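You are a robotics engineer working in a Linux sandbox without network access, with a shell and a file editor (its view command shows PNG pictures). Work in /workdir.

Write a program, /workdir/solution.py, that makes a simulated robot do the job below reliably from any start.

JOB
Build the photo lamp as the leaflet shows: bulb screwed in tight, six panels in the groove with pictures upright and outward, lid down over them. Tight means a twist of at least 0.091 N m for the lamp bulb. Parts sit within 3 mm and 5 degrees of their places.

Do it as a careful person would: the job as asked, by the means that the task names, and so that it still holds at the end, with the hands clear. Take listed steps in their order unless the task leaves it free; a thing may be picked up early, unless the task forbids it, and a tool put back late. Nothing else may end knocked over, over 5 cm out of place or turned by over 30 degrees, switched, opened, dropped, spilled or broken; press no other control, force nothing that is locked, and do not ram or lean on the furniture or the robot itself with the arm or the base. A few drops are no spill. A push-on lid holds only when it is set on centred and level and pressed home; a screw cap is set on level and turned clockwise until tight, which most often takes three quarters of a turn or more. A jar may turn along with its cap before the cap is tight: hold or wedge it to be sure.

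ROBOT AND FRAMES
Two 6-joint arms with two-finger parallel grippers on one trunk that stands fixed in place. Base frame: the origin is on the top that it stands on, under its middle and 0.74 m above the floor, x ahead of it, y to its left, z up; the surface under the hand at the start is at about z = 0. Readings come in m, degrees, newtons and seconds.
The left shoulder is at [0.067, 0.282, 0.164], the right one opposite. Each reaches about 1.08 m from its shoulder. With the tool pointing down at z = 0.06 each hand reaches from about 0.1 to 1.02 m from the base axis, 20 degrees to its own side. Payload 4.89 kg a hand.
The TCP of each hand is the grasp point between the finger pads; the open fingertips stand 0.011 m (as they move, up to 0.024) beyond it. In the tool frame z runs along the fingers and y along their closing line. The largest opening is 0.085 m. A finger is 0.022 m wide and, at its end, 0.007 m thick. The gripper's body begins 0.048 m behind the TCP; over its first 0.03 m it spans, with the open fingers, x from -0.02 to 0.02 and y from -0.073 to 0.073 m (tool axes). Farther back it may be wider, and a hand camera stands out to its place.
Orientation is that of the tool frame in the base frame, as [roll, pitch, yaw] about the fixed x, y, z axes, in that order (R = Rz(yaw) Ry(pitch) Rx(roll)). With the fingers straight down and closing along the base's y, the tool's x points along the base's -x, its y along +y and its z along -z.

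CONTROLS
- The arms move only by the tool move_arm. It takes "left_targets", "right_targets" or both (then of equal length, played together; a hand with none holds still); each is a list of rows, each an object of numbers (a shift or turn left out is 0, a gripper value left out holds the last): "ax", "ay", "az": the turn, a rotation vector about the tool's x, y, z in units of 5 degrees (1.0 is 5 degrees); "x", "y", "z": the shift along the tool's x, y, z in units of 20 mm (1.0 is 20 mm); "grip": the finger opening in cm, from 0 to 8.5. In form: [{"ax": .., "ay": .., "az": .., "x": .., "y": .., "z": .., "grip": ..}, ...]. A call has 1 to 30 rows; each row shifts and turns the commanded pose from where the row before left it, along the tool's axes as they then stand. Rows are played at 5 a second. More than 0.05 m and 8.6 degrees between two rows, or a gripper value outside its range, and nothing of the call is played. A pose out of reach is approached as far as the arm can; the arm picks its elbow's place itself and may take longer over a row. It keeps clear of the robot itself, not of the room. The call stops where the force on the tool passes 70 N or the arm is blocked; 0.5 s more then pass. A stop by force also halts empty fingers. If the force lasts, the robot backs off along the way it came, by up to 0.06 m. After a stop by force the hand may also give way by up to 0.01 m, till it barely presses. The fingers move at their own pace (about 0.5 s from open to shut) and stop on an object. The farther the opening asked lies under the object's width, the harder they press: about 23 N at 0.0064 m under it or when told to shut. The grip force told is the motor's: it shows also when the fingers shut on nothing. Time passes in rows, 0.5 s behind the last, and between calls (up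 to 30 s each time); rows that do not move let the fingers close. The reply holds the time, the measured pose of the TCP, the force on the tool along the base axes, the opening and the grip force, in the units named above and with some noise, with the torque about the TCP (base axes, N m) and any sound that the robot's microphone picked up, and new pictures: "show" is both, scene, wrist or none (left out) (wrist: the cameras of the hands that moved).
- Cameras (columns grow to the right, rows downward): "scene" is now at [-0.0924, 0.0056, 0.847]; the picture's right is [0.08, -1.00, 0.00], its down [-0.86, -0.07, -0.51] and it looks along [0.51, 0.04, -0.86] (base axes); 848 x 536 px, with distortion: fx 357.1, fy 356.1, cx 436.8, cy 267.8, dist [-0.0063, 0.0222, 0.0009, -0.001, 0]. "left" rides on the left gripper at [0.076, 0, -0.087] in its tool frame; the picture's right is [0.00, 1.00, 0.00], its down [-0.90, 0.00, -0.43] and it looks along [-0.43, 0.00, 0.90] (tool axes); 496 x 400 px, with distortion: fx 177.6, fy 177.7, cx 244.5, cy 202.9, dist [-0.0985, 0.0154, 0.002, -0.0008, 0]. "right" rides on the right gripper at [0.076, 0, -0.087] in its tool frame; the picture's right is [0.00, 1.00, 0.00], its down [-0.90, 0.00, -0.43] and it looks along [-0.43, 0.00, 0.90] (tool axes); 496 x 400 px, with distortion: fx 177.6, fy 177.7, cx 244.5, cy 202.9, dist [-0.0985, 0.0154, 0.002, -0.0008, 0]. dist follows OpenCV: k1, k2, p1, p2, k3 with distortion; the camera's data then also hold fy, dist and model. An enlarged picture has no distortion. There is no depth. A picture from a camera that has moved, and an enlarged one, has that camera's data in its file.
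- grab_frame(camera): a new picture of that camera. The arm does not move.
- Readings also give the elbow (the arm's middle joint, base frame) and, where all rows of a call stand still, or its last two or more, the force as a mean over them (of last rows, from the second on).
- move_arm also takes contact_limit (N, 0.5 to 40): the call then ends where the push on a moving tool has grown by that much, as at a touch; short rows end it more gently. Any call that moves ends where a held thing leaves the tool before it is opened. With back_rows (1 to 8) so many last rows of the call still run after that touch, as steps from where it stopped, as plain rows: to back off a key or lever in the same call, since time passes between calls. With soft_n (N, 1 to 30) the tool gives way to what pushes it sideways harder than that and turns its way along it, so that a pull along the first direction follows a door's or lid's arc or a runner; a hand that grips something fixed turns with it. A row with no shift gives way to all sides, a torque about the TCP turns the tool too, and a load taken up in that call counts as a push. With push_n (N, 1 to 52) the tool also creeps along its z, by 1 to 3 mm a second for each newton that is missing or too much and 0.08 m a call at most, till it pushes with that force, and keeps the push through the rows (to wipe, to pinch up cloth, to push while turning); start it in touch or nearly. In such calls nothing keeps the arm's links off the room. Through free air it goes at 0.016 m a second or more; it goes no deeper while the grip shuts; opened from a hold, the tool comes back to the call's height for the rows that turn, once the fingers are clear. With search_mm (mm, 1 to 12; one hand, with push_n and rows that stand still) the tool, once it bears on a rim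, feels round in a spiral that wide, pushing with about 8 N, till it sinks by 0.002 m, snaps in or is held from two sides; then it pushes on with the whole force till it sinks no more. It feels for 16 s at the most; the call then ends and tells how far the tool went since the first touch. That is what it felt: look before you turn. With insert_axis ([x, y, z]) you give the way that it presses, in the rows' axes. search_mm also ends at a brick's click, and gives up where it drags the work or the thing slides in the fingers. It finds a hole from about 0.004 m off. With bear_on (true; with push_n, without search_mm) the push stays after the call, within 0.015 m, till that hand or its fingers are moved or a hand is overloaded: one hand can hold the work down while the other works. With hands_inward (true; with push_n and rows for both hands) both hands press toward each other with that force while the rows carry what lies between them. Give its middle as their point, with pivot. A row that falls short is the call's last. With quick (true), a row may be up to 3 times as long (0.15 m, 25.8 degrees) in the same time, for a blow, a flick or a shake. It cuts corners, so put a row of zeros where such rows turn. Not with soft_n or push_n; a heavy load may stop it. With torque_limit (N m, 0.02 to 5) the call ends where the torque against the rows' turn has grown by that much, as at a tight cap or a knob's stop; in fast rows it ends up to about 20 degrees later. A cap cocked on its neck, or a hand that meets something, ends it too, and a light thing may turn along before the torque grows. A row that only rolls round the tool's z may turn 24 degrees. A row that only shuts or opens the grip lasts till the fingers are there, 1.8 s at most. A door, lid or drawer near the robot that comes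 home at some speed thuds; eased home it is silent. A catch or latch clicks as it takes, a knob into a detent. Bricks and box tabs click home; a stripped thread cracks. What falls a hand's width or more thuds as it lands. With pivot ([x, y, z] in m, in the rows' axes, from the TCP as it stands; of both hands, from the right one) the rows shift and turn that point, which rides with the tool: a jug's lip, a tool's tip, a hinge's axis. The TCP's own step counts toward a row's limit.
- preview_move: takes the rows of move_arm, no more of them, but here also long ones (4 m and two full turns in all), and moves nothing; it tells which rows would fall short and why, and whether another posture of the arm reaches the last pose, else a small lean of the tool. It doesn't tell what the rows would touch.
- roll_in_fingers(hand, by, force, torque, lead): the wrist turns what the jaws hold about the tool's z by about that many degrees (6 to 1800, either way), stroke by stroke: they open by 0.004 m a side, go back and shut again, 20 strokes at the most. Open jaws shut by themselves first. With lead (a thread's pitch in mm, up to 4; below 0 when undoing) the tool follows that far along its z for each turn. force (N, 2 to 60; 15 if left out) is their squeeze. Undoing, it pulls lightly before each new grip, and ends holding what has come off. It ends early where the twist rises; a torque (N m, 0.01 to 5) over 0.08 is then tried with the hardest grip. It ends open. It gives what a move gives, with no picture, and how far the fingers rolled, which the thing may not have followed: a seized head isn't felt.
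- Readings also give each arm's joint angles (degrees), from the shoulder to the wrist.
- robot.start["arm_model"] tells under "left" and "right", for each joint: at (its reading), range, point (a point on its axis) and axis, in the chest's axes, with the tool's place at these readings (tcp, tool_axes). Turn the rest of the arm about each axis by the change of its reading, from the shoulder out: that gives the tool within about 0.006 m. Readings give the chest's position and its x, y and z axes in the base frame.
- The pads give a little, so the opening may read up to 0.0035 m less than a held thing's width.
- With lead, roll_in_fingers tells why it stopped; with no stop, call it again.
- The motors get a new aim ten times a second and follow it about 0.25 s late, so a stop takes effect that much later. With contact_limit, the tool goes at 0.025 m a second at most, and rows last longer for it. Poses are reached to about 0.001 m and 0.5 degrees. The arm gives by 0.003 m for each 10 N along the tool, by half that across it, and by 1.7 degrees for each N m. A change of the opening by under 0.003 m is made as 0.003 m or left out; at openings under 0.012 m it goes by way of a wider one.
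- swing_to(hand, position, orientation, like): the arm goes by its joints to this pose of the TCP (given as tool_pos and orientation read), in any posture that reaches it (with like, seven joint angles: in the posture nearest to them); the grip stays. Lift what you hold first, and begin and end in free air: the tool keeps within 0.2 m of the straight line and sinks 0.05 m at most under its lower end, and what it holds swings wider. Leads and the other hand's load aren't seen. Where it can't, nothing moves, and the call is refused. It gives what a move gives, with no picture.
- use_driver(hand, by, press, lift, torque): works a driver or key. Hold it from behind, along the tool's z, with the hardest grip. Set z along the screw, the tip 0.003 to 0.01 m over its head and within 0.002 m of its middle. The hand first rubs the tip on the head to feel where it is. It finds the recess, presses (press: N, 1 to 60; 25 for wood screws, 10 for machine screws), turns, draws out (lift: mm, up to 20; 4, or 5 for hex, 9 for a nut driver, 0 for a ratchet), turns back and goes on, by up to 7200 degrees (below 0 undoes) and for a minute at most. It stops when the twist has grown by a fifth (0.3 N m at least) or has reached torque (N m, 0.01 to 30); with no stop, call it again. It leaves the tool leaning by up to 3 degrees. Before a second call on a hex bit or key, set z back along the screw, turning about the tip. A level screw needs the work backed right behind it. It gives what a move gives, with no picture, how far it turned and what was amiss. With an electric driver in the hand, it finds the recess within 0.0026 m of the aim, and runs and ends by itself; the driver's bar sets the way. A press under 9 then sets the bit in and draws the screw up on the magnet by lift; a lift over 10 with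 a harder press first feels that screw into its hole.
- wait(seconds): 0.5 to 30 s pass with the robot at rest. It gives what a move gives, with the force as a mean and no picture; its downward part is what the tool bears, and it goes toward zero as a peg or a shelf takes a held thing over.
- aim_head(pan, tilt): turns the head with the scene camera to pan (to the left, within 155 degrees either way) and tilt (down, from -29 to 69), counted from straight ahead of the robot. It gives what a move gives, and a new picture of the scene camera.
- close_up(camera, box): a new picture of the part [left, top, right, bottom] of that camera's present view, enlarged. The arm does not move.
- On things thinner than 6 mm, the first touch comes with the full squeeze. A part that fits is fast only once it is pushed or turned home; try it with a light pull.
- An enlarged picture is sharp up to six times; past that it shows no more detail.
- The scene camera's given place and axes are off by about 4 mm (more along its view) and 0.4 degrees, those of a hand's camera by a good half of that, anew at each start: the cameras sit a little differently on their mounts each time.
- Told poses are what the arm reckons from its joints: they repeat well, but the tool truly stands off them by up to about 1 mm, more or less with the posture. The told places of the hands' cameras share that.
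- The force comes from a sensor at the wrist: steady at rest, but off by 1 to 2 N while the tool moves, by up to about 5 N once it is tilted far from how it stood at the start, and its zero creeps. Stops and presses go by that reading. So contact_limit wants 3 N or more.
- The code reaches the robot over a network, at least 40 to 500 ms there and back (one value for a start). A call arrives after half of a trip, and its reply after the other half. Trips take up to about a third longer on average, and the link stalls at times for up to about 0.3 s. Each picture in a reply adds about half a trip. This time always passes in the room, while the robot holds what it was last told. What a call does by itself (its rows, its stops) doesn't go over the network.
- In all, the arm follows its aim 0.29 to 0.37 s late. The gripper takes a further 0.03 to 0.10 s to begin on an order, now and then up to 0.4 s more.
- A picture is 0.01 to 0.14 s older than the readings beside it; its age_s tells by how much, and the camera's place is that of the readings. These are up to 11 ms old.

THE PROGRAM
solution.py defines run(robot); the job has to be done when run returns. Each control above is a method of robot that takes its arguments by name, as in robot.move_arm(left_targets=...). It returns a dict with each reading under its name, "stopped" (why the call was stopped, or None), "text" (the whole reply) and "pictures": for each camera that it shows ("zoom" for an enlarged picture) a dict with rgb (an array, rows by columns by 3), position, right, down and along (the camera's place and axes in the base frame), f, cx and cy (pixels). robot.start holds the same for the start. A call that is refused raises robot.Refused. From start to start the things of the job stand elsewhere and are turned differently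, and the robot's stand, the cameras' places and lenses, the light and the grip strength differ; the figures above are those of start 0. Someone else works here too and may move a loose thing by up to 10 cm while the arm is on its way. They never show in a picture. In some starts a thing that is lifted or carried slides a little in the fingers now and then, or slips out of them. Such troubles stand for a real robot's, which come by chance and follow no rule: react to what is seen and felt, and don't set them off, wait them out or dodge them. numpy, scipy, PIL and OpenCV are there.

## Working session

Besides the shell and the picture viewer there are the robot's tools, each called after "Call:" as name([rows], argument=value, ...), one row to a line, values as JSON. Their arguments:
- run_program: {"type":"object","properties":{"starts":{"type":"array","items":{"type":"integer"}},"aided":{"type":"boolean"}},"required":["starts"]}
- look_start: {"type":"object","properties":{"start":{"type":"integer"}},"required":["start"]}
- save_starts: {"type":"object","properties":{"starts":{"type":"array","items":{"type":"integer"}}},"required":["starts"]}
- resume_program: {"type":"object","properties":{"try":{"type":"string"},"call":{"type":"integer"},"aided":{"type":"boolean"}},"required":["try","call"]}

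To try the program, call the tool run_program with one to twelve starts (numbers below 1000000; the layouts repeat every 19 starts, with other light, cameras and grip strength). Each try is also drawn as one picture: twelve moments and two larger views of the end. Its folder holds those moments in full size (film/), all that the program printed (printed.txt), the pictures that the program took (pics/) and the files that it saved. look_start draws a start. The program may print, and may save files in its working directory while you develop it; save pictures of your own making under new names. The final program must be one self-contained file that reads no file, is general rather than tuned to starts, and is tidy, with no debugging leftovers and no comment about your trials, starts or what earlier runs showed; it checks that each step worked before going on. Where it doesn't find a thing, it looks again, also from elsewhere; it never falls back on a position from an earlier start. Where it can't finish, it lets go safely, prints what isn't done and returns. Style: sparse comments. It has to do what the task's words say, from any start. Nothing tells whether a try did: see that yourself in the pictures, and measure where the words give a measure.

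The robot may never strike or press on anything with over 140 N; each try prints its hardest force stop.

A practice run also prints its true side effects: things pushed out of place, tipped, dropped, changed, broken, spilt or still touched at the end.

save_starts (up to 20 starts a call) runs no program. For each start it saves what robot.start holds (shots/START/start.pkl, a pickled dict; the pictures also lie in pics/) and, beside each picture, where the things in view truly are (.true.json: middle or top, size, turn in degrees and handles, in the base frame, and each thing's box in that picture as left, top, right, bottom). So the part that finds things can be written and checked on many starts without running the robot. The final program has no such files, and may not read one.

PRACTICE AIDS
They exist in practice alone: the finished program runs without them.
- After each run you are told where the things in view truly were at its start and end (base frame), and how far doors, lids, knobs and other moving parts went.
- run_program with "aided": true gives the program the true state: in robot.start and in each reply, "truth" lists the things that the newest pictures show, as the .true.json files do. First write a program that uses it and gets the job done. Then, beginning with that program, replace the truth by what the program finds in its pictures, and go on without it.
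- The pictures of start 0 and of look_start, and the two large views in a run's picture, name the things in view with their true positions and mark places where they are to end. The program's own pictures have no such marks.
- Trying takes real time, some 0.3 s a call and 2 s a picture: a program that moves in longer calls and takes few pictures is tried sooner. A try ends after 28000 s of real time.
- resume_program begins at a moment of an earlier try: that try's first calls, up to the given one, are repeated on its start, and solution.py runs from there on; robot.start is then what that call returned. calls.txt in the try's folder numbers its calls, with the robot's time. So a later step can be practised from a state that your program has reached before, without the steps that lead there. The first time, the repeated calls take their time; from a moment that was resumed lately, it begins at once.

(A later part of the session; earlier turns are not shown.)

```bash
cd /workdir && wc -l src/*.py && cat build.sh drop.py full.py
```

```text
   326 src/10_core.py
   294 src/20_arm.py
   443 src/30_see.py
   251 src/40_bench.py
   223 src/50_bulb.py
   139 src/60_panels.py
   236 src/63_loose.py
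    55 src/66_leans.py
   146 src/70_lid.py
    67 src/80_run.py
    42 src/90_dev.py
  2222 total
#!/bin/bash
# build.sh exp.py [state.pkl]
cd /workdir; cat src/[1-8]*.py src/90_dev.py > solution.py
if [ -n "$2" ]; then python - "$2" >> solution.py <<'P'
import sys,pickle,base64,zlib
d,arms,n=pickle.load(open(sys.argv[1],'rb'))
for a in arms.values(): a['lens']['rgb']=a['lens']['rgb']*0
print('BLOB=',base64.b64encode(zlib.compress(pickle.dumps((d,arms,n)))))
P
fi
cat $1 >> solution.py; python -m py_compile solution.py
DROP={'left':None,'done':set()};WHAT={}
def PLAN_DROPS(r): return [{'panel':(int(r.integers(0,3)),int(r.integers(3,6)))},{'bulb':(0,),'panel':(int(r.integers(0,6)),)},{'lid':(0,),'panel':(int(r.integers(0,6)),)}][r.choice([0,2,2])]
_send=Arm.send
def send(self,rows,**o):
    b=NOW.get('b')
    if not WHAT:
        DROP['rng']=r=np.random.default_rng(int(self.robot.start['pictures']['scene']['rgb'].sum())%100000)
        WHAT.update(PLAN_DROPS(r));print('FALLEN plan',WHAT)
    if self.load in WHAT and any(len(r)>1 for r in rows):
        n=len(b.filled) if self.load=='panel' else 0;key=(self.load,n)
        if n in WHAT[self.load] and key not in DROP['done']:
            if DROP['left'] is None:
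                DROP['left']=DROP['rng'].integers(7,38)
            if DROP['left']<len(rows):
                i=DROP['left'];DROP['left']=None;DROP['done'].add(key)
                rows=[dict(r) for r in rows[:i+2]]+[{},{},{}];rows[i]['grip']=100*self.width+.8;rows[-1]['grip']=0
                _send(self,rows);_send(self,[{'grip':0}]);print('FALLEN',key,self.tool[:3,3]);return 'dropped'
            DROP['left']-=len(rows)
    return _send(self,rows,**o)
Arm.send=send
_run,_next=run,next_step
def next_step(bench):
    NOW['b']=bench;r=_next(bench);checkpoint(bench,r[1]);return r
_back=draw_back
def draw_back(bench):
    print('FAIL',' '.join(l.strip().split(', in ')[-1] for l in traceback.format_exc().split('\n') if ', in ' in l))
    for a in (bench.left,bench.right):
        with suppress(Trouble): bench.look(a)
    _back(bench)
def run(robot):
    robot=Counted(robot)
    if 'BLOB' in globals():
        b=restore(robot,BLOB);globals()['Bench']=lambda r:b
    try: _run(robot)
    except Exception: print('CRASH',traceback.format_exc()[-1500:])
_run,_next=run,next_step
def next_step(bench):
    NOW['b']=bench;r=_next(bench);checkpoint(bench,r[1]);return r
_back=draw_back
def draw_back(bench):
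    print('FAIL',' '.join(l.strip().split(', in ')[-1] for l in traceback.format_exc().split('\n') if ', in ' in l))
    for a in (bench.left,bench.right):
        with suppress(Trouble): bench.look(a)
    _back(bench)
def run(robot):
    robot=Counted(robot)
    if 'BLOB' in globals():
        b=restore(robot,BLOB);globals()['Bench']=lambda r:b
    try: _run(robot)
    except Exception: print('CRASH',traceback.format_exc()[-1500:])
```

```bash
cd /workdir && cat src/10_core.py src/20_arm.py
```

```text
"""Builds the photo lamp: bulb, six panels, lid."""
import copy
from collections import Counter
from contextlib import suppress
from itertools import product

import cv2
import numpy as np
from scipy.ndimage import gaussian_filter1d, map_coordinates
from scipy.optimize import least_squares
from scipy.spatial.distance import cdist
from scipy.spatial.transform import Rotation

# Sizes of the parts, in metres. Hexagons are given by their apothem.
PLATE, PLATE_Z, RIM = 0.0535, 0.024, 0.0646
GROOVE, GROOVE_Z = 0.0559, 0.012
SOCKET_Z = 0.040
PANEL = np.array([0.0590, 0.004, 0.090])
BOARD_Z, HOLDER_Z = 0.009, 0.023
HOLDERS = [np.array([x, y, 0.0]) for y in (-0.05, 0.05) for x in (0.055, 0.0, -0.055)]
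BULB_R, BULB_LENGTH, COLLAR, DOME, PITCH = 0.013, 0.066, 0.018, 0.053, 0.0028
BULB_HOME = 0.027
LID_TOP, KNOB_TOP, KNOB_R = 0.012, 0.034, 0.0125

X, Y, Z = np.eye(3)


class Trouble(Exception):
    """A step did not work."""


class Blocked(Trouble):
    """No pose or way could be planned; nothing has gone wrong with the things."""


# ---------------------------------------------------------------- geometry

def unit(v):
    return v / np.linalg.norm(v, axis=-1, keepdims=True)


def turn(vector):
    return Rotation.from_rotvec(vector, degrees=True).as_matrix()


def turn_of(R):
    return Rotation.from_matrix(R).as_rotvec(degrees=True)


def pose(p=(0, 0, 0), R=np.eye(3)):
    T = np.eye(4)
    T[:3, :3], T[:3, 3] = R, p
    return T


def flat(x, y, yaw, z=0.0):
    return pose([x, y, z], turn(yaw * Z))


def nudge(T, step):
    """T shifted (m) and turned (degrees) in its own axes."""
    return T @ pose(step[:3], turn(step[3:6]))


def shifted(T, d):
    return pose(d) @ T


def backed(T, distance):
    return T @ pose(-distance * Z)


def apply(T, P):
    return np.asarray(P) @ T[:3, :3].T + T[:3, 3]


def inv(T):
    return np.linalg.inv(T)


def heading(v):
    return np.degrees(np.arctan2(v[1], v[0]))


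def angle(a, b):
    return np.degrees(np.arccos(np.clip(unit(a) @ unit(b), -1, 1)))


def align(a, b):
    """The shortest turn from direction a to b."""
    return turn(angle(a, b) * unit(np.cross(a, b) + 1e-12))


def wrap(a, period=360.0):
    return (a + period / 2) % period - period / 2


def gap(A, B):
    """Distance and angle between two poses."""
    return np.linalg.norm(A[:3, 3] - B[:3, 3]), np.linalg.norm(turn_of(A[:3, :3].T @ B[:3, :3]))


def downward(p, yaw):
    """Tool pose with the fingers down; the camera is on the side opposite to the heading yaw."""
    return pose(p, turn(yaw * Z) @ np.diag([-1.0, 1.0, -1.0]))


def corners(low, high):
    return np.array([[x, y, z] for x in (low[0], high[0]) for y in (low[1], high[1]) for z in (low[2], high[2])])


def segment(a, b, count, margin=0.08):
    """Points and tangents along a straight edge."""
    a, b = np.asarray(a, float), np.asarray(b, float)
    s = np.linspace(margin, 1 - margin, count)[:, None]
    return np.c_[a + s * (b - a), np.tile(unit(b - a), (count, 1))]


def hexagon(apothem, z):
    a = np.radians(60 * np.arange(6))
    return np.c_[np.cos(a), np.sin(a), 0 * a] * apothem / np.cos(np.pi / 6) + z * Z


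def outline(points, count):
    return np.vstack([segment(a, b, count) for a, b in zip(points, np.roll(points, -1, 0))])


def circle(radius, z, count):
    a = np.linspace(0, 2 * np.pi, count, endpoint=False)
    return np.c_[radius * np.cos(a), radius * np.sin(a), z + 0 * a, -np.sin(a), np.cos(a), 0 * a]


def rectangle(a, b, z):
    return np.array([[a, b, z], [-a, b, z], [-a, -b, z], [a, -b, z]])


def grid(*ranges):
    return np.stack(np.meshgrid(*ranges, indexing="ij"), -1).reshape(-1, len(ranges))


def steps(limit, step):
    count = int(round(limit / step))
    return step * np.arange(-count, count + 1)


def placed(T, edges):
    return np.c_[apply(T, edges[:, :3]), edges[:, 3:6] @ T[:3, :3].T]


def beads(a, b, radius):
    """Balls (x, y, z, radius) along a line."""
    a, b = np.asarray(a, float), np.asarray(b, float)
    s = np.linspace(0, 1, int(np.linalg.norm(b - a) / max(0.7 * radius, 0.012)) + 2)[:, None]
    return np.c_[a + s * (b - a), np.full(len(s), radius)]


def carried(T, balls):
    return np.c_[apply(T, balls[:, :3]), balls[:, 3]]


def distances(balls, others):
    """For each of the others, the gap to the nearest ball."""
    return (cdist(balls[:, :3], others[:, :3]) - balls[:, 3:]).min(0) - others[:, 3]


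# ---------------------------------------------------------------- pictures

def brightness(rgb):
    return np.log(rgb.mean(-1) + 8)


def darkness(rgb):
    return -brightness(rgb)


def whiteness(rgb):
    return np.log(rgb[..., 2] + 8)


def woodiness(rgb):
    return np.log((rgb[..., 0] + 8) / (rgb[..., 2] + 8))


def slopes(image, blur, knee):
    """The gradient, with lengths that level off at 1 beyond `knee`."""
    image = cv2.GaussianBlur(image.astype(np.float32), (0, 0), blur)
    g = np.dstack([cv2.Sobel(image, cv2.CV_32F, 1, 0), cv2.Sobel(image, cv2.CV_32F, 0, 1)]) / 8
    return g / (np.linalg.norm(g, axis=2, keepdims=True) + knee)


class View:
    """A picture with its camera. The hulls of the hand (`own`) and of things (`hidden`) cover what lies behind them."""

    def __init__(self, picture, mount=np.zeros(6), white=None):
        self.rgb = np.asarray(picture["rgb"], np.float32)
        self.size = np.array(self.rgb.shape[1::-1])
        axes = np.c_[picture["right"], picture["down"], picture["along"]]
        self.told = pose(picture["position"], Rotation.from_matrix(axes).as_matrix())
        self.focal = np.array([picture["f"], picture.get("fy", picture["f"])])
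        self.centre = np.array([picture["cx"], picture["cy"]])
        self.dist, self.white = picture.get("dist"), white
        self.own, self.hidden = [], []
        self.remount(mount)

    def remount(self, mount):
        self.T = nudge(self.told, mount)
        self.eye = self.T[:3, 3]

    def through(self, channel):
        """The same view in one channel."""
        view = copy.copy(self)
        view.rgb = 100 * channel(cv2.GaussianBlur(self.rgb, (0, 0), 0.7))[..., None]
        return view

    def pixels(self, P):
        c = (np.asarray(P) - self.eye) @ self.T[:3, :3]
        xy = c[..., :2] / np.maximum(c[..., 2:], 1e-3)
        if self.dist is not None:
            k1, k2, p1, p2, k3 = self.dist
            xy = np.clip(xy, -3, 3)
            x, y = xy[..., 0], xy[..., 1]
            r = x * x + y * y
            g = 1 + r * (k1 + r * (k2 + r * k3))
            xy = np.stack([x * g + 2 * p1 * x * y + p2 * (r + 2 * x * x),
                           y * g + 2 * p2 * x * y + p1 * (r + 2 * y * y)], -1)
        return xy * self.focal + self.centre

    def cover(self, hulls):
        mask = np.zeros(self.rgb.shape[:2], np.uint8)
        for hull in hulls:
            uv = np.clip(self.pixels(hull), -8000, 8000).round().astype(np.int32)
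            cv2.fillConvexPoly(mask, cv2.convexHull(uv), 1)
        return mask

    def free(self):
        mask = cv2.dilate(self.cover(self.own + self.hidden), np.ones((5, 5), np.uint8)) == 0
        mask[:3], mask[-3:], mask[:, :3], mask[:, -3:] = False, False, False, False
        return mask

    def sees(self, P):
        uv = np.clip(self.pixels(P).round(), 0, self.size - 1).astype(int)
        return self.free()[uv[..., 1], uv[..., 0]]

    def sample(self, uv, image=None):
        image = self.rgb if image is None else image
        at = [uv[..., 1], uv[..., 0]]
        return np.stack([map_coordinates(image[..., k], at, order=1, mode="nearest")
                         for k in range(image.shape[2])], -1)

    def colours(self, P):
        return self.sample(self.pixels(P))

    def plan(self, middle, half, step):
        """The level plane through `middle` seen from above: colours, visibility and places."""
        a, b = (np.arange(-h, h + step / 2, step) for h in np.broadcast_to(half, 2))
        P = np.stack(np.broadcast_arrays(a[None, :], b[:, None], 0.0), -1) + middle
        uv = self.pixels(P).astype(np.float32)
        scale = step * self.focal[0] / np.linalg.norm(middle - self.eye)
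        image = cv2.GaussianBlur(self.rgb, (0, 0), max(0.4 * scale, 0.5))
        return cv2.remap(image, uv[..., 0], uv[..., 1], cv2.INTER_LINEAR, borderMode=cv2.BORDER_REPLICATE), self.sees(P), P

    def best_shift(self, shapes, shifts, channel, blur):
        """Tries each wire shape at each shift on the gradient of a channel: (score, shape's index, shift)."""
        field = slopes(channel(self.rgb), blur, 0.03 / blur) * self.free()[..., None]
        best = (-1.0, 0, shifts[0])
        for k, edges in enumerate(shapes):
            P = edges[None, :, :3] + shifts[:, None]
            uv = self.pixels(P)
            along = unit(self.pixels(P + 1e-4 * edges[:, 3:6]) - uv + 1e-9)
            u, v = np.moveaxis(np.clip(uv.round(), 0, self.size - 1).astype(int), -1, 0)
            score = (field[v, u, 0] * along[..., 1] - field[v, u, 1] * along[..., 0]).mean(1)
            if score.max() > best[0]:
                best = (score.max(), k, shifts[score.argmax()])
        return best

    def edges(self, edges, signs, reach):
        """Finds the strongest edge across each model edge point, within `reach` pixels.

        Sign 1 wants the side left of the tangent brighter, -1 darker, 0 takes any change of colour."""
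        uv = self.pixels(edges[:, :3])
        along = unit(self.pixels(edges[:, :3] + 1e-4 * edges[:, 3:6]) - uv + 1e-9)
        across = np.c_[along[:, 1], -along[:, 0]]
        s = np.arange(-reach - 2, reach + 2.01, 0.5)
        line = uv[:, None] + s[None, :, None] * across[:, None]
        profile = sum(self.sample(line + k * along[:, None]) for k in (-1.5, 0, 1.5)) / 3
        slope = 2 * gaussian_filter1d(profile, 1.8, axis=1, order=1, mode="nearest")
        signs = np.broadcast_to(signs, len(edges))[:, None]
        strength = np.where(signs == 0, np.sqrt((slope ** 2).mean(2)), signs * slope.mean(2))
        k = (strength[:, 4:-4] * (1 - 0.4 * (s[4:-4] / reach) ** 2)).argmax(1) + 4
        rows = np.arange(len(k))
        a, b, c = strength[rows, k - 1], strength[rows, k], strength[rows, k + 1]
        offset = s[k] + 0.5 * np.clip(0.5 * (a - c) / np.minimum(a - 2 * b + c, -1e-6), -1, 1)
        seen = self.sees(edges[:, :3])
        found = seen & (b > 0.8 + 0.015 * profile[rows, k].mean(1))
        return uv + offset[:, None] * across, across, found, seen


class Fit:
    """Least squares of a wire model on the edges of some views.

    model(x, view) gives edge points with tangents, and their signs; `slack` is how far x may stray from zero."""

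    def __init__(self, views, model, slack, reaches=(8, 4, 2)):
        slack = np.asarray(slack, float)
        scaled = np.zeros(len(slack))
        for reach in reaches:
            hits = [view.edges(*model(scaled * slack, view), reach) for view in views]

            def misses(s):
                return [((view.pixels(model(s * slack, view)[0][:, :3]) - uv) * across).sum(1)[found]
                        for view, (uv, across, found, _) in zip(views, hits)]

            def residuals(s):
                r = np.concatenate(misses(s)) / (0.2 * reach)
                return np.r_[np.sign(r) * np.sqrt(np.log1p(r * r)), s]

            scaled = least_squares(residuals, scaled, max_nfev=15, ftol=1e-4).x
        self.x = scaled * slack
        self.seen = [hit[3] for hit in hits]
        self.good = [hit[2].copy() for hit in hits]
        for good, miss in zip(self.good, misses(scaled)):
            good[good] = np.abs(miss) < 1.0
        self.count = sum(good.sum() for good in self.good)
        self.share = self.count / max(sum(seen.sum() for seen in self.seen), 1)


# ---------------------------------------------------------------- arms

CAMERA = pose([0.0757, 0, -0.087], turn(-25.48 * Y) @ turn(90 * Z))

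HAND = np.vstack([beads(-0.242 * Z, -0.10 * Z, 0.045), beads([0, -0.054, -0.066], [0, 0.054, -0.066], 0.022),
                  beads([0.04, 0, -0.11], [0.078, 0, -0.09], 0.028)])
FINGERS = beads([0, -0.04, -0.005], [0, 0.04, -0.005], 0.025)
LINK_RADII = 0.06, 0.065, 0.05, 0.05, 0.05
FARTHEST = 0.61
SPARE = 0.013


def fingertip(width):
    """How far the fingertips stand beyond the TCP."""
    return 0.0245 - 0.0135 * (width / 0.085) ** 2


def finger_hulls(width):
    """Convex pieces of the gripper, in tool axes."""
    tip, half = fingertip(width), width / 2
    pieces = [corners([-0.02, -0.073, -0.078], [0.02, 0.073, -0.048])]
    for side in (1, -1):
        pad = corners([-0.012, half, tip - 0.04], [0.012, half + 0.009, tip + 0.001])
        link = np.vstack([corners([-0.016, half + 0.005, tip - 0.04], [0.016, half + 0.022, tip - 0.018]),
                          corners([-0.02, 0.012, -0.07], [0.02, 0.05 + 0.6 * half, -0.05])])
        pieces += [pad * [1, side, 1], link * [1, side, 1]]
    return pieces


def finger_room(T, points, shut, opened):
    """The gap between these points and the fingers on their way in along z, and from open to shut."""
    x, y, z = apply(inv(T), points).T
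    tip = fingertip(shut)
    wide = np.interp(z, [-0.048, tip - 0.025, tip - 0.018], [0.02, 0.016, 0.011])
    outer = np.interp(z, [-0.063, -0.0265, tip - 0.025, tip], [0.073, *(opened / 2 + np.array([0.032, 0.012, 0.008]))])
    inner = np.interp(z, [-0.048, -0.02], [-0.01, shut / 2])
    return np.max([np.abs(x) - wide, np.abs(y) - outer, inner - np.abs(y), z - tip], axis=0).min()


def route(A, B, spin=0.0, step=0.04, swing=8.0):
    """Poses on the straight way from A to B, with `spin` more degrees about the tool's z."""
    normal = np.cross(A[:3, 2], B[:3, 2])
    lean = angle(A[:3, 2], B[:3, 2]) * unit(normal + 1e-12)
    roll = heading((turn(lean) @ A[:3, :3]).T @ B[:3, 0]) + spin
    shift = B[:3, 3] - A[:3, 3]
    count = int(np.ceil(max(np.linalg.norm(shift) / step, np.hypot(np.linalg.norm(lean), roll) / swing, 1) - 1e-9))
    return [pose(A[:3, 3] + s * shift, turn(s * lean) @ A[:3, :3] @ turn(s * roll * Z))
            for s in np.arange(1, count + 1) / count]


def rows_of(start, poses):
    rows = []
    for A, B in zip([start] + poses, poses):
        D = inv(A) @ B
        values = np.r_[D[:3, 3] / 0.02, turn_of(D[:3, :3]) / 5]
        rows.append(dict(zip(("x", "y", "z", "ax", "ay", "az"), map(float, values))))
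    return rows


class Arm:
    def __init__(self, robot, name, readings):
        self.robot, self.name, self.readings = robot, name, readings
        self.side = 1 if name == "left" else -1
        chest = np.array(readings["chest position"])
        self.root = chest + robot.start["arm_model"][name]["point"][0]
        self.lens = robot.start["pictures"][name]
        self.mount = np.zeros(6)
        self.white = None
        self.load = self.held = self.thickness = None
        self.refused = []
        self.bias = np.eye(4)
        self.aim = self.tool

    def read(self, what):
        return self.readings[f"{self.name}_{what}"]

    @property
    def tool(self):
        """The told pose, corrected so that it agrees with the hand's last picture."""
        R = Rotation.from_euler("xyz", self.read("orientation"), degrees=True).as_matrix()
        return self.bias @ pose(self.read("tool_pos"), R)

    @property
    def calibrated(self):
        return self.white is not None

    @property
    def width(self):
        return self.read("grip_width")

    def solve(self, T):
        """Joint angles (base, shoulder, elbow, pitch, bend, roll) and link points for a tool pose, or None."""
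        mirror = np.array([1, -self.side, 1])
        z, x = T[:3, 2] * mirror, T[:3, 0] * mirror
        wrist = (T[:3, 3] - self.root) * mirror - 0.242 * z
        radius = np.hypot(*wrist[:2])
        if radius < 0.14:
            return None
        base = heading(wrist) - np.degrees(np.arcsin(0.134 / radius))
        ahead, inward = turn(base * Z).T[:2]
        link = unit(np.cross(z, inward))
        hub = wrist - 0.1 * link - 0.127 * inward
        length = np.hypot(hub @ ahead, hub[2])
        if not 0.13 < length < 0.81:
            return None
        elbow = np.degrees(np.arccos((length ** 2 - 0.425 ** 2 - 0.392 ** 2) / (2 * 0.425 * 0.392)))
        lift = np.arctan2(hub @ ahead, hub[2]) - np.arccos((length ** 2 + 0.425 ** 2 - 0.392 ** 2) / (2 * 0.425 * length))
        pitch = np.degrees(lift) + elbow + 90 - np.degrees(np.arctan2(link @ ahead, link[2]))
        roll = np.degrees(np.arctan2(np.cross(-link, x) @ z, -link @ x))
        joints = np.array([base, np.degrees(lift), elbow, wrap(pitch - 100) + 100, angle(z, inward), roll])
        knee = 0.425 * (np.sin(lift) * ahead + np.cos(lift) * Z)
        points = np.array([0.138 * inward, knee + 0.138 * inward, knee, hub, wrist - 0.1 * link, wrist])
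        return joints, points * mirror + self.root

    def body(self, T):
        """Balls that fill the arm and the hand, without the fingers."""
        solution = self.solve(T)
        if solution is None:
            return carried(T, HAND)
        points = solution[1]
        links = [beads(a, b, radius) for a, b, radius in zip(points, points[1:], LINK_RADII)]
        return np.vstack([beads(self.root, 1.15 * points[0] - 0.15 * self.root, 0.075), *links, carried(T, HAND)])

    def self_room(self, T, extra):
        """How far the hand and its load are from the zone that the controller keeps clear round the shoulder."""
        solution = self.solve(T)
        if solution is None:
            return 0.0
        shoulder, elbow = solution[1][:2]
        zone = np.vstack([beads(self.root * [1, 1, 0], self.root, 0.08), beads(shoulder, elbow, 0.082),
                          beads(self.root, 1.15 * shoulder - 0.15 * self.root, 0.08)])
        return distances(carried(T, np.vstack([HAND, FINGERS, extra])), zone).min()

    def room(self, T, obstacles, extra=np.zeros((0, 4))):
        """Distances to each obstacle, the arm's own shoulder, the bench and the wall; `extra` balls ride with the tool."""
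        balls = np.vstack([self.body(T), carried(T, extra)])
        x, _, z, radius = balls.T
        return np.r_[distances(balls, obstacles), self.self_room(T, extra), (z - radius).min(), FARTHEST - (x + radius).max()]

    def reaches(self, T, spare=0.0):
        solution = self.solve(T)
        low, high = np.array([[-165, -92, 8, -60, 15, -172], [165, 108, 159, 268, 165, 172]])
        if any(np.all(np.less(gap(T, bad), (0.02, 8))) for bad in self.refused):
            return False
        return solution is not None and bool(np.all((solution[0] > low + spare) & (solution[0] < high - spare)))

    def can_follow(self, start, poses):
        if not all(self.reaches(T) for T in poses):
            return False
        solutions = [solution[0] for solution in map(self.solve, [start] + poses) if solution]
        return len(solutions) < 2 or np.abs(np.diff(solutions, axis=0)).max() < 60

    def way(self, stops, **pace):
        """Poses through these stops that keep the joints in range, or None."""
        poses = []
        for A, B in zip(stops, stops[1:]):
            if len(stops) > 2 and np.allclose(A, B):
                continue
            legs = (route(A, B, spin, **pace) for spin in (0, 360, -360))
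            leg = next((leg for leg in legs if self.can_follow(A, leg)), None)
            if leg is None:
                return None
            poses += leg
        return poses

    def send(self, rows, **options):
        try:
            self.readings.update(self.robot.move_arm(**{self.name + "_targets": rows}, **options))
        except self.robot.Refused as refusal:
            raise Trouble(f"the robot refused a move: {refusal}") from None
        return self.readings["stopped"]

    def check_hold(self):
        if self.load is not None and self.width < 0.6 * self.thickness:
            name, self.load = self.load, None
            raise Trouble(f"the {name} slipped out of the fingers")

    def follow(self, poses, grip=None, **options):
        """Plays the poses; returns why the arm stopped, or None."""
        for k in range(0, len(poses), 30):
            part = poses[k:k + 30]
            rows = rows_of(self.aim, part)
            if grip is not None and k == 0:
                rows[0]["grip"] = 100 * grip
            stopped = self.send(rows, **options)
            short = not stopped and "out of reach" in self.readings["text"] and gap(self.tool, part[-1])[0] > 0.004
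            self.aim = self.tool if stopped or short else part[-1]
            self.check_hold()
            if short:
                self.refused.append(part[-1])
                raise Trouble(f"the {self.name} arm fell short of its aim")
            if stopped:
                return stopped
        return None

    def play(self, poses, grip=None):
        stopped = self.follow(poses, grip)
        if stopped:
            raise Trouble(stopped)

    def move(self, goal, grip=None, step=0.02):
        self.play(route(self.aim, goal, step=step), grip)

    def rebase(self):
        """In free air the tool is where it was told to be."""
        if gap(self.tool, self.aim)[0] > 0.002:
            self.aim = self.tool

    def settle(self, goal, step=0.02):
        """Moves to the goal, allowing for how far the tool now stands off its aim."""
        self.move(goal @ inv(self.tool) @ self.aim, step=step)

    def feel(self, goal, force=5.0, step=0.004):
        """Settles at the goal unless it touches something on the way; tells whether it did."""
        before = np.array(self.read("wrist_force"))
        stopped = self.follow(route(self.aim, goal @ inv(self.tool) @ self.aim, step=step), contact_limit=force)
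        return stopped is not None or np.linalg.norm(self.read("wrist_force") - before) > 0.7 * force

    def search(self):
        """Presses down lightly and feels round for an opening."""
        self.send([{}] * 3, push_n=6, search_mm=3, insert_axis=[float(v) for v in -self.aim[2, :3]])
        self.aim = self.tool
        self.check_hold()

    def wipe(self, way):
        """Moves sideways while it presses lightly along the fingers."""
        self.send([{}] * 5 + rows_of(self.aim, route(self.aim, shifted(self.aim, way), step=0.003)), push_n=6, soft_n=9)
        self.aim = self.tool

    def grip(self, width):
        self.send([{"grip": 100 * width}])

    def close_on(self, name, T, width):
        """Shuts the fingers on a thing at T that should be this wide."""
        for opening in (width - 0.012, 0.0) if width > 0.04 else (0.0,):
            self.grip(opening)
            if abs(self.width - width) > max(0.002, 0.15 * width):
                self.grip(min(width + 0.014, 0.085))
                raise Trouble(f"the fingers missed the {name}")
        self.load, self.held, self.thickness = name, inv(self.tool) @ T, width

    def let_go(self, opening):
        self.load = None
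        self.grip(opening)

    def take_from(self, giver, G, width):
        """Grips what the other hand holds at G, where it is this wide; that hand lets go and draws back."""
        self.move(backed(giver.thing @ G, 0.035), width + SPARE)
        if self.feel(giver.thing @ G, 4.0) and gap(self.tool, giver.thing @ G)[0] > 0.003:
            raise Trouble(f"something is in the way of the fingers at the {giver.load}")
        self.close_on(giver.load, giver.thing, width)
        giver.let_go(giver.thickness + SPARE)
        giver.move(backed(giver.aim, 0.06), step=0.015)

    @property
    def thing(self):
        """The pose of what the fingers hold."""
        return self.tool @ self.held

    def slides(self, most=0.015):
        """Where it would be, had it slid towards the fingertips."""
        return [shifted(self.thing, d * self.tool[:3, 2]) for d in np.arange(0, most + 0.001, 0.005)]

    def accept(self, results):
        """Takes over the best fit (pose, fit) of the held thing; one far from the present pose has to be clearly better."""
        T, fit = max(results, key=lambda result: result[1].share - 15 * min(gap(result[0], self.thing)[0], 0.008))
        print("held", self.load, (inv(self.thing) @ T)[:3, 3] * 1000, turn_of((inv(self.thing) @ T)[:3, :3]), fit.share, fit.count)
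        if fit.share > 0.52:
            self.held = inv(self.tool) @ T
        return fit.share > 0.52

    def look(self, points=None):
        """A picture of the hand's camera: whole, or enlarged so that it holds these points."""
        self.readings.update(self.robot.wait(seconds=0.5))
        self.check_hold()
        if points is None:
            picture = self.robot.grab_frame(camera=self.name)["pictures"][self.name]
        else:
            lens = View(self.lens)
            lens.told = self.tool @ CAMERA
            lens.remount(self.mount)
            uv = lens.pixels(points)
            low, high = np.clip([uv.min(0) - 4, uv.max(0) + 4], 0, lens.size)
            half = np.maximum((high - low) / 2, [42, 34])
            middle = np.clip((low + high) / 2, half, lens.size - half)
            box = [int(v) for v in np.r_[middle - half, middle + half]]
            picture = self.robot.close_up(camera=self.name, box=box)["pictures"]["zoom"]
        view = View(picture, self.mount, self.white)
        correction = view.told @ inv(CAMERA) @ inv(self.tool)
        self.bias, self.aim = correction @ self.bias, correction @ self.aim
        view.own = [apply(self.tool, hull) for hull in finger_hulls(self.width)]
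        return view
```

```bash
cd /workdir && cat src/70_lid.py src/80_run.py src/90_dev.py
```

```text
# ---------------------------------------------------------------- the lid

# Tool poses in the lid's axes, the upright ones first.
LID_GRASPS = [downward(0.0215 * Z, yaw) @ pose(R=turn(tilt * Y)) @ pose(-(0.016 + 0.0001 * abs(tilt)) * Z)
              for tilt in (0, 10, -10, 18, -18, 26, -26, 34, -34) for yaw in range(0, 360, 30)]
LID_OPENING = 0.05
PANEL_TOP, LID_DEPTH = GROOVE_Z + PANEL[2], 0.008


def lid_seats(bench, arm, G):
    """The lid's places on top of the panels that the arm reaches with this grasp."""
    seats = [bench.base @ flat(0, 0, yaw, PANEL_TOP) for yaw in range(0, 360, 60)]
    return [T for T in seats if bench.fits(arm, [shifted(T @ G, z * Z) for z in (-0.01, 0.04)], 0.008)]


def locate_lid(bench):
    """Looks on the bench, then on top of the lamp."""
    for view in bench.overviews(bench.right):
        on_lamp = find_lid(view, (bench.base[:3, 3], 0.07), PANEL_TOP)
        on_bench = find_lid(bench.mask(view, "lid"))
        bench.lid = on_lamp if on_bench is None else on_bench
        if bench.lid is not None:
            return
    raise Trouble("can't find the lid")


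def plan_lid(bench):
    for arm in (bench.right, bench.left):
        for G in LID_GRASPS:
            if bench.fits(arm, [shifted(bench.lid @ G, z * Z) for z in (0, 0.06, 0.12)]) and lid_seats(bench, arm, G):
                return arm, G
    raise Trouble("the lid is out of reach")


def pick_lid(bench):
    arm, G = plan_lid(bench)
    views = []
    for height in (0.12, 0.06):
        bench.go(arm, shifted(bench.lid @ G, height * Z), LID_OPENING)
        views.append(bench.look(arm, lid_hull(bench.lid)))
        T, fit = fit_lid(views, bench.lid, reaches=(20, 10, 4, 2))
        print("lid", fit.x, fit.share, T[:3, 3], T[:3, 2])
        if fit.good[-1].sum() < 0.55 * fit.seen[-1].sum():
            bench.lid = None
            raise Trouble("the lid has moved")
        bench.lid = T
    grasp = bench.lid @ G
    arm.move(backed(grasp, 0.03))
    if arm.feel(grasp) and gap(arm.tool, grasp)[0] > 0.004:
        raise Trouble("something is in the way of the fingers at the lid")
    arm.close_on("lid", bench.lid, 2 * KNOB_R)
    bench.lid = None
    arm.play(route(arm.aim, shifted(arm.aim, 0.03 * Z), step=0.01) + route(shifted(arm.aim, 0.03 * Z), shifted(arm.aim, 0.13 * Z), step=0.02))
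    see_held_lid(bench, arm)
    return arm


def see_held_lid(bench, arm):
    view = bench.look(arm, lid_hull(arm.thing), past=("load", "panels", "bulb"))
    arm.accept(fit_lid([view], T, (0.002, 0.002, 0.002, 2, 2, 2), (20, 10, 4, 2)) for T in arm.slides())


def seat_lid(bench, arm, leans):
    """Lowers the lid over the panels; tells whether it went down."""
    normals = np.array([groove(bench.base, face)[:3, 1] for face in range(6)])
    shifts = grid(steps(0.002, 0.0002), steps(0.002, 0.0002), [0.0])
    shift = shifts[((shifts @ normals.T - leans) ** 4).sum(1).argmin()]
    seat = min(lid_seats(bench, arm, inv(arm.held)), key=lambda T: gap(T, arm.aim @ arm.held)[1])

    def tool_for(height, offset=np.zeros(3)):
        return shifted(seat, offset + height * Z) @ inv(arm.held)

    def depth():
        return PANEL_TOP - arm.thing[2, 3]

    bench.go(arm, tool_for(0.035))
    for offset in [shift, *(shift + 0.0015 * normals[[0, 2, 4]])]:
        see_held_lid(bench, arm)
        if not any(arm.feel(tool_for(height, offset), 5.0, step) for height, step in ((0.008, 0.003), (0.003, 0.002), (-0.013, 0.001))):
            break
        print("lid depth", depth() * 1000, (inv(seat) @ arm.thing)[:2, 3] * 1000)
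        if depth() > LID_DEPTH - 0.0025:
            arm.settle(tool_for(0.002 - LID_DEPTH), 0.001)
            arm.feel(shifted(arm.tool, -0.008 * Z), 12.0, 0.001)
            print("pressed", depth() * 1000, (inv(seat) @ arm.thing)[:2, 3] * 1000)
            return True
        arm.move(tool_for(0.02), step=0.005)
    arm.move(tool_for(0.04), step=0.005)
    return False


def check_lid(bench, arm):
    """Measures the lid against the base in the same pictures: it has to lie level and fully down. Gives its offset."""
    seat, views = same_way(bench.base @ pose((PANEL_TOP - LID_DEPTH) * Z), bench.lid, 60), []
    for swing in (0, 120, 120):
        with suppress(Blocked):
            bench.go(arm, bench.stand(arm, bench.base[:3, 3], [0.055, 0, -0.19], swing), 0.085)
            view = bench.look(arm, base_hull(bench.base, 0.13))
            view.hidden.append(lid_hull(bench.lid))
            B, fit = fit_base(view, bench.base, bench.filled)
            print("under lid", (B - bench.base)[:2, 3] * 1000, fit.share, fit.count)
            if fit.share > 0.5:
                view.told = bench.base @ inv(B) @ view.told
                view.remount(arm.mount)
            view.hidden = []
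            views.append(view)
    bench.lid, fit = fit_lid(views, bench.lid, reaches=(10, 4, 2))
    off = (bench.lid - seat)[:3, 3]
    print("LID CHECK", off * 1000, turn_of((inv(seat) @ bench.lid)[:3, :3]), fit.share)
    if fit.share < 0.5 or abs(off[2]) > 0.0028 or gap(seat, bench.lid)[1] > 4:
        raise Trouble("the lid does not sit right")
    return off * [1, 1, 0]


def centre_lid(bench, arm):
    """The panels let the lid sway a little, so it is shifted by its knob till it stays over the base."""
    for allowed in (0.0012, 0.0015, 0.002, 0.0025, 0.0028):
        bench.lid, grasp = arm.thing, arm.tool
        arm.let_go(LID_OPENING)
        arm.move(backed(arm.aim, 0.05), step=0.01)
        off = check_lid(bench, arm)
        if np.linalg.norm(off) < allowed:
            return
        bench.go(arm, backed(grasp, 0.05), LID_OPENING)
        arm.settle(backed(grasp, 0.025))
        if arm.feel(grasp) and gap(arm.tool, grasp)[0] > 0.004:
            raise Trouble("something is in the way of the fingers at the lid")
        arm.close_on("lid", bench.lid, 2 * KNOB_R)
        arm.settle(shifted(grasp, -off), 0.0005)
    raise Trouble("the lid does not stay centred")


def fit_the_lid(bench):
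    arm = bench.carrier()
    if arm is None:
        locate_lid(bench)
        if bench.lid[2, 3] > PANEL_TOP / 2:
            arm = pick_lid(bench)
    leans = right_the_panels(bench, bench.other(arm) if arm else plan_lid(bench)[0])
    arm = arm or pick_lid(bench)
    if not seat_lid(bench, arm, leans):
        raise Trouble("the lid does not go down over the panels")
    centre_lid(bench, arm)
    bench.closed = True


# ---------------------------------------------------------------- the job

def get_ready(bench):
    bench.survey()
    for arm in (bench.right, bench.left):
        bench.calibrate(arm)


def next_step(bench):
    """The first step of the leaflet that is still open, and what it is about."""
    if not bench.left.calibrated:
        return get_ready, "finding the parts"
    if not bench.tight:
        return fit_the_bulb, "the bulb"
    if len(bench.filled) < 6:
        return fit_a_panel, f"panel {len(bench.filled) + 1} of 6"
    return fit_the_lid, "the lid"


def draw_back(bench):
    """Takes low hands up and away from whatever went wrong."""
    for arm in (bench.left, bench.right):
        with suppress(Trouble):
            arm.rebase()
            if arm.load is None and arm.width < 0.035:
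                arm.grip(arm.width + 0.013)
            if arm.aim[2, 3] < 0.19:
                arm.move(shifted(arm.aim, 0.06 * Z) if arm.load else backed(arm.aim, 0.06), step=0.012)
            elif arm.load is None and arm.aim[2, 2] > -0.9:
                arm.move(backed(arm.aim, 0.06), step=0.012)


def set_down(bench, arm):
    """Lowers what the hand holds onto a clear part of the bench and lets go."""
    obstacles = bench.obstacles(arm, bench.berth(bench.other(arm)))
    spots = grid(np.arange(0.15, 0.46, 0.03), steps(0.45, 0.03), [0.0], [0.0])
    for spot in spots[np.argsort(-np.minimum(distances(obstacles, spots), 0.15), kind="stable")]:
        T = downward(spot[:3] + 0.16 * Z, heading(-arm.aim[:3, 0]))
        if bench.fits(arm, [T, shifted(T, -0.12 * Z)]):
            bench.go(arm, T)
            arm.feel(shifted(T, -0.135 * Z), 4.0)
            arm.let_go(min(arm.width + 0.013, 0.085))
            return arm.move(backed(arm.aim, 0.08))


def run(robot):
    bench = Bench(robot)
    setbacks = Counter()
    while not bench.closed:
        step, name = next_step(bench)
        try:
            step(bench)
        except Trouble as trouble:
            print(f"Trouble with {name}: {trouble}")
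            bench.mishap = min(bench.left.aim[:3, 3], bench.right.aim[:3, 3], key=lambda place: place[2])
            draw_back(bench)
            setbacks[name] += 1
            if setbacks[name] == 8:
                print(f"Not done: {name}, and all that follows it in the leaflet.")
                break
    for arm in sorted((bench.left, bench.right), key=lambda arm: arm.aim[2, 3]):
        with suppress(Trouble):
            if arm.load:
                set_down(bench, arm)
            bench.park(arm)
    if bench.closed:
        print("The lamp is built.")

import pickle, builtins, os, traceback
LOG=[];CALLS=[0];NOW={}
def print(*a):
    with open('out.txt','a') as f: builtins.print(*a,file=f)
np.set_printoptions(precision=4,suppress=True,linewidth=200,legacy='1.25')
def show(arm,tag=''):
    L=arm.readings;h=arm.name
    extra=[l[:150] for l in L['text'].split('\n') if l and not l.startswith(('left_','right_','time','chest','head pan','stops so','truth','left joints allow','right joints allow','stopped'))]
    print('  #%d'%CALLS[0],tag,h[0],'t',L['time'],L[h+'_tool_pos'],'err',np.round((arm.tool-arm.aim)[:3,3]*1000,1),np.round(turn_of(arm.tool[:3,:3]@arm.aim[:3,:3].T),1),'F',L[h+'_wrist_force'],'T',L[h+'_ft_torque'][2],'w',L[h+'_grip_width'],L[h+'_gripper_force'],(L['stopped'] or '')[:150],extra or '')
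_follow,_look,_grip=Arm.follow,Bench.look,Arm.grip
def follow(self,*a,**k):
    try: return _follow(self,*a,**k)
    finally: show(self,'go')
def grip(self,*a,**k):
    r=_grip(self,*a,**k);show(self,'grip');return r
def look(self,arm,*a,**k):
    v=_look(self,arm,*a,**k)
    d=dict(v.__dict__);d['rgb']=v.rgb.astype(np.uint8);d['hand']=arm.name;d['mount']=arm.mount.copy();d['width']=arm.width;d['held']=arm.held if arm.load else None;d['tool']=arm.tool
    d['state']={k:(list(x) if isinstance(x,list) else x) for k,x in self.__dict__.items() if k not in('left','right')}
    print('  look',len(LOG),arm.name);LOG.append(1)
    with open('views.pkl','ab') as f: pickle.dump(d,f)
    return v
Arm.follow,Bench.look,Arm.grip=follow,look,grip
class Counted:
    def __init__(s,r): s.r=r;s.start=r.start;s.Refused=r.Refused
    def __getattr__(s,n):
        f=getattr(s.r,n)
        def g(*a,**k):
            CALLS[0]+=1;return f(*a,**k)
        return g
def checkpoint(bench,tag=''):
    d={k:v for k,v in bench.__dict__.items() if k not in('left','right')}
    arms={a.name:{k:v for k,v in a.__dict__.items() if k not in('robot','readings')} for a in (bench.left,bench.right)}
    pickle.dump((d,arms,CALLS[0]),open(f'state{CALLS[0]}.pkl','wb'));print('CHECKPOINT',CALLS[0],tag)
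def restore(robot,blob):
    import base64,zlib
    d,arms,n=pickle.loads(zlib.decompress(base64.b64decode(blob)));CALLS[0]=n
    b=Bench.__new__(Bench);b.__dict__.update(d);readings=dict(robot.start)
    for n,x in arms.items():
        a=Arm.__new__(Arm);a.__dict__.update(x);a.robot=robot;a.readings=readings;setattr(b,n,a)
    return b
```

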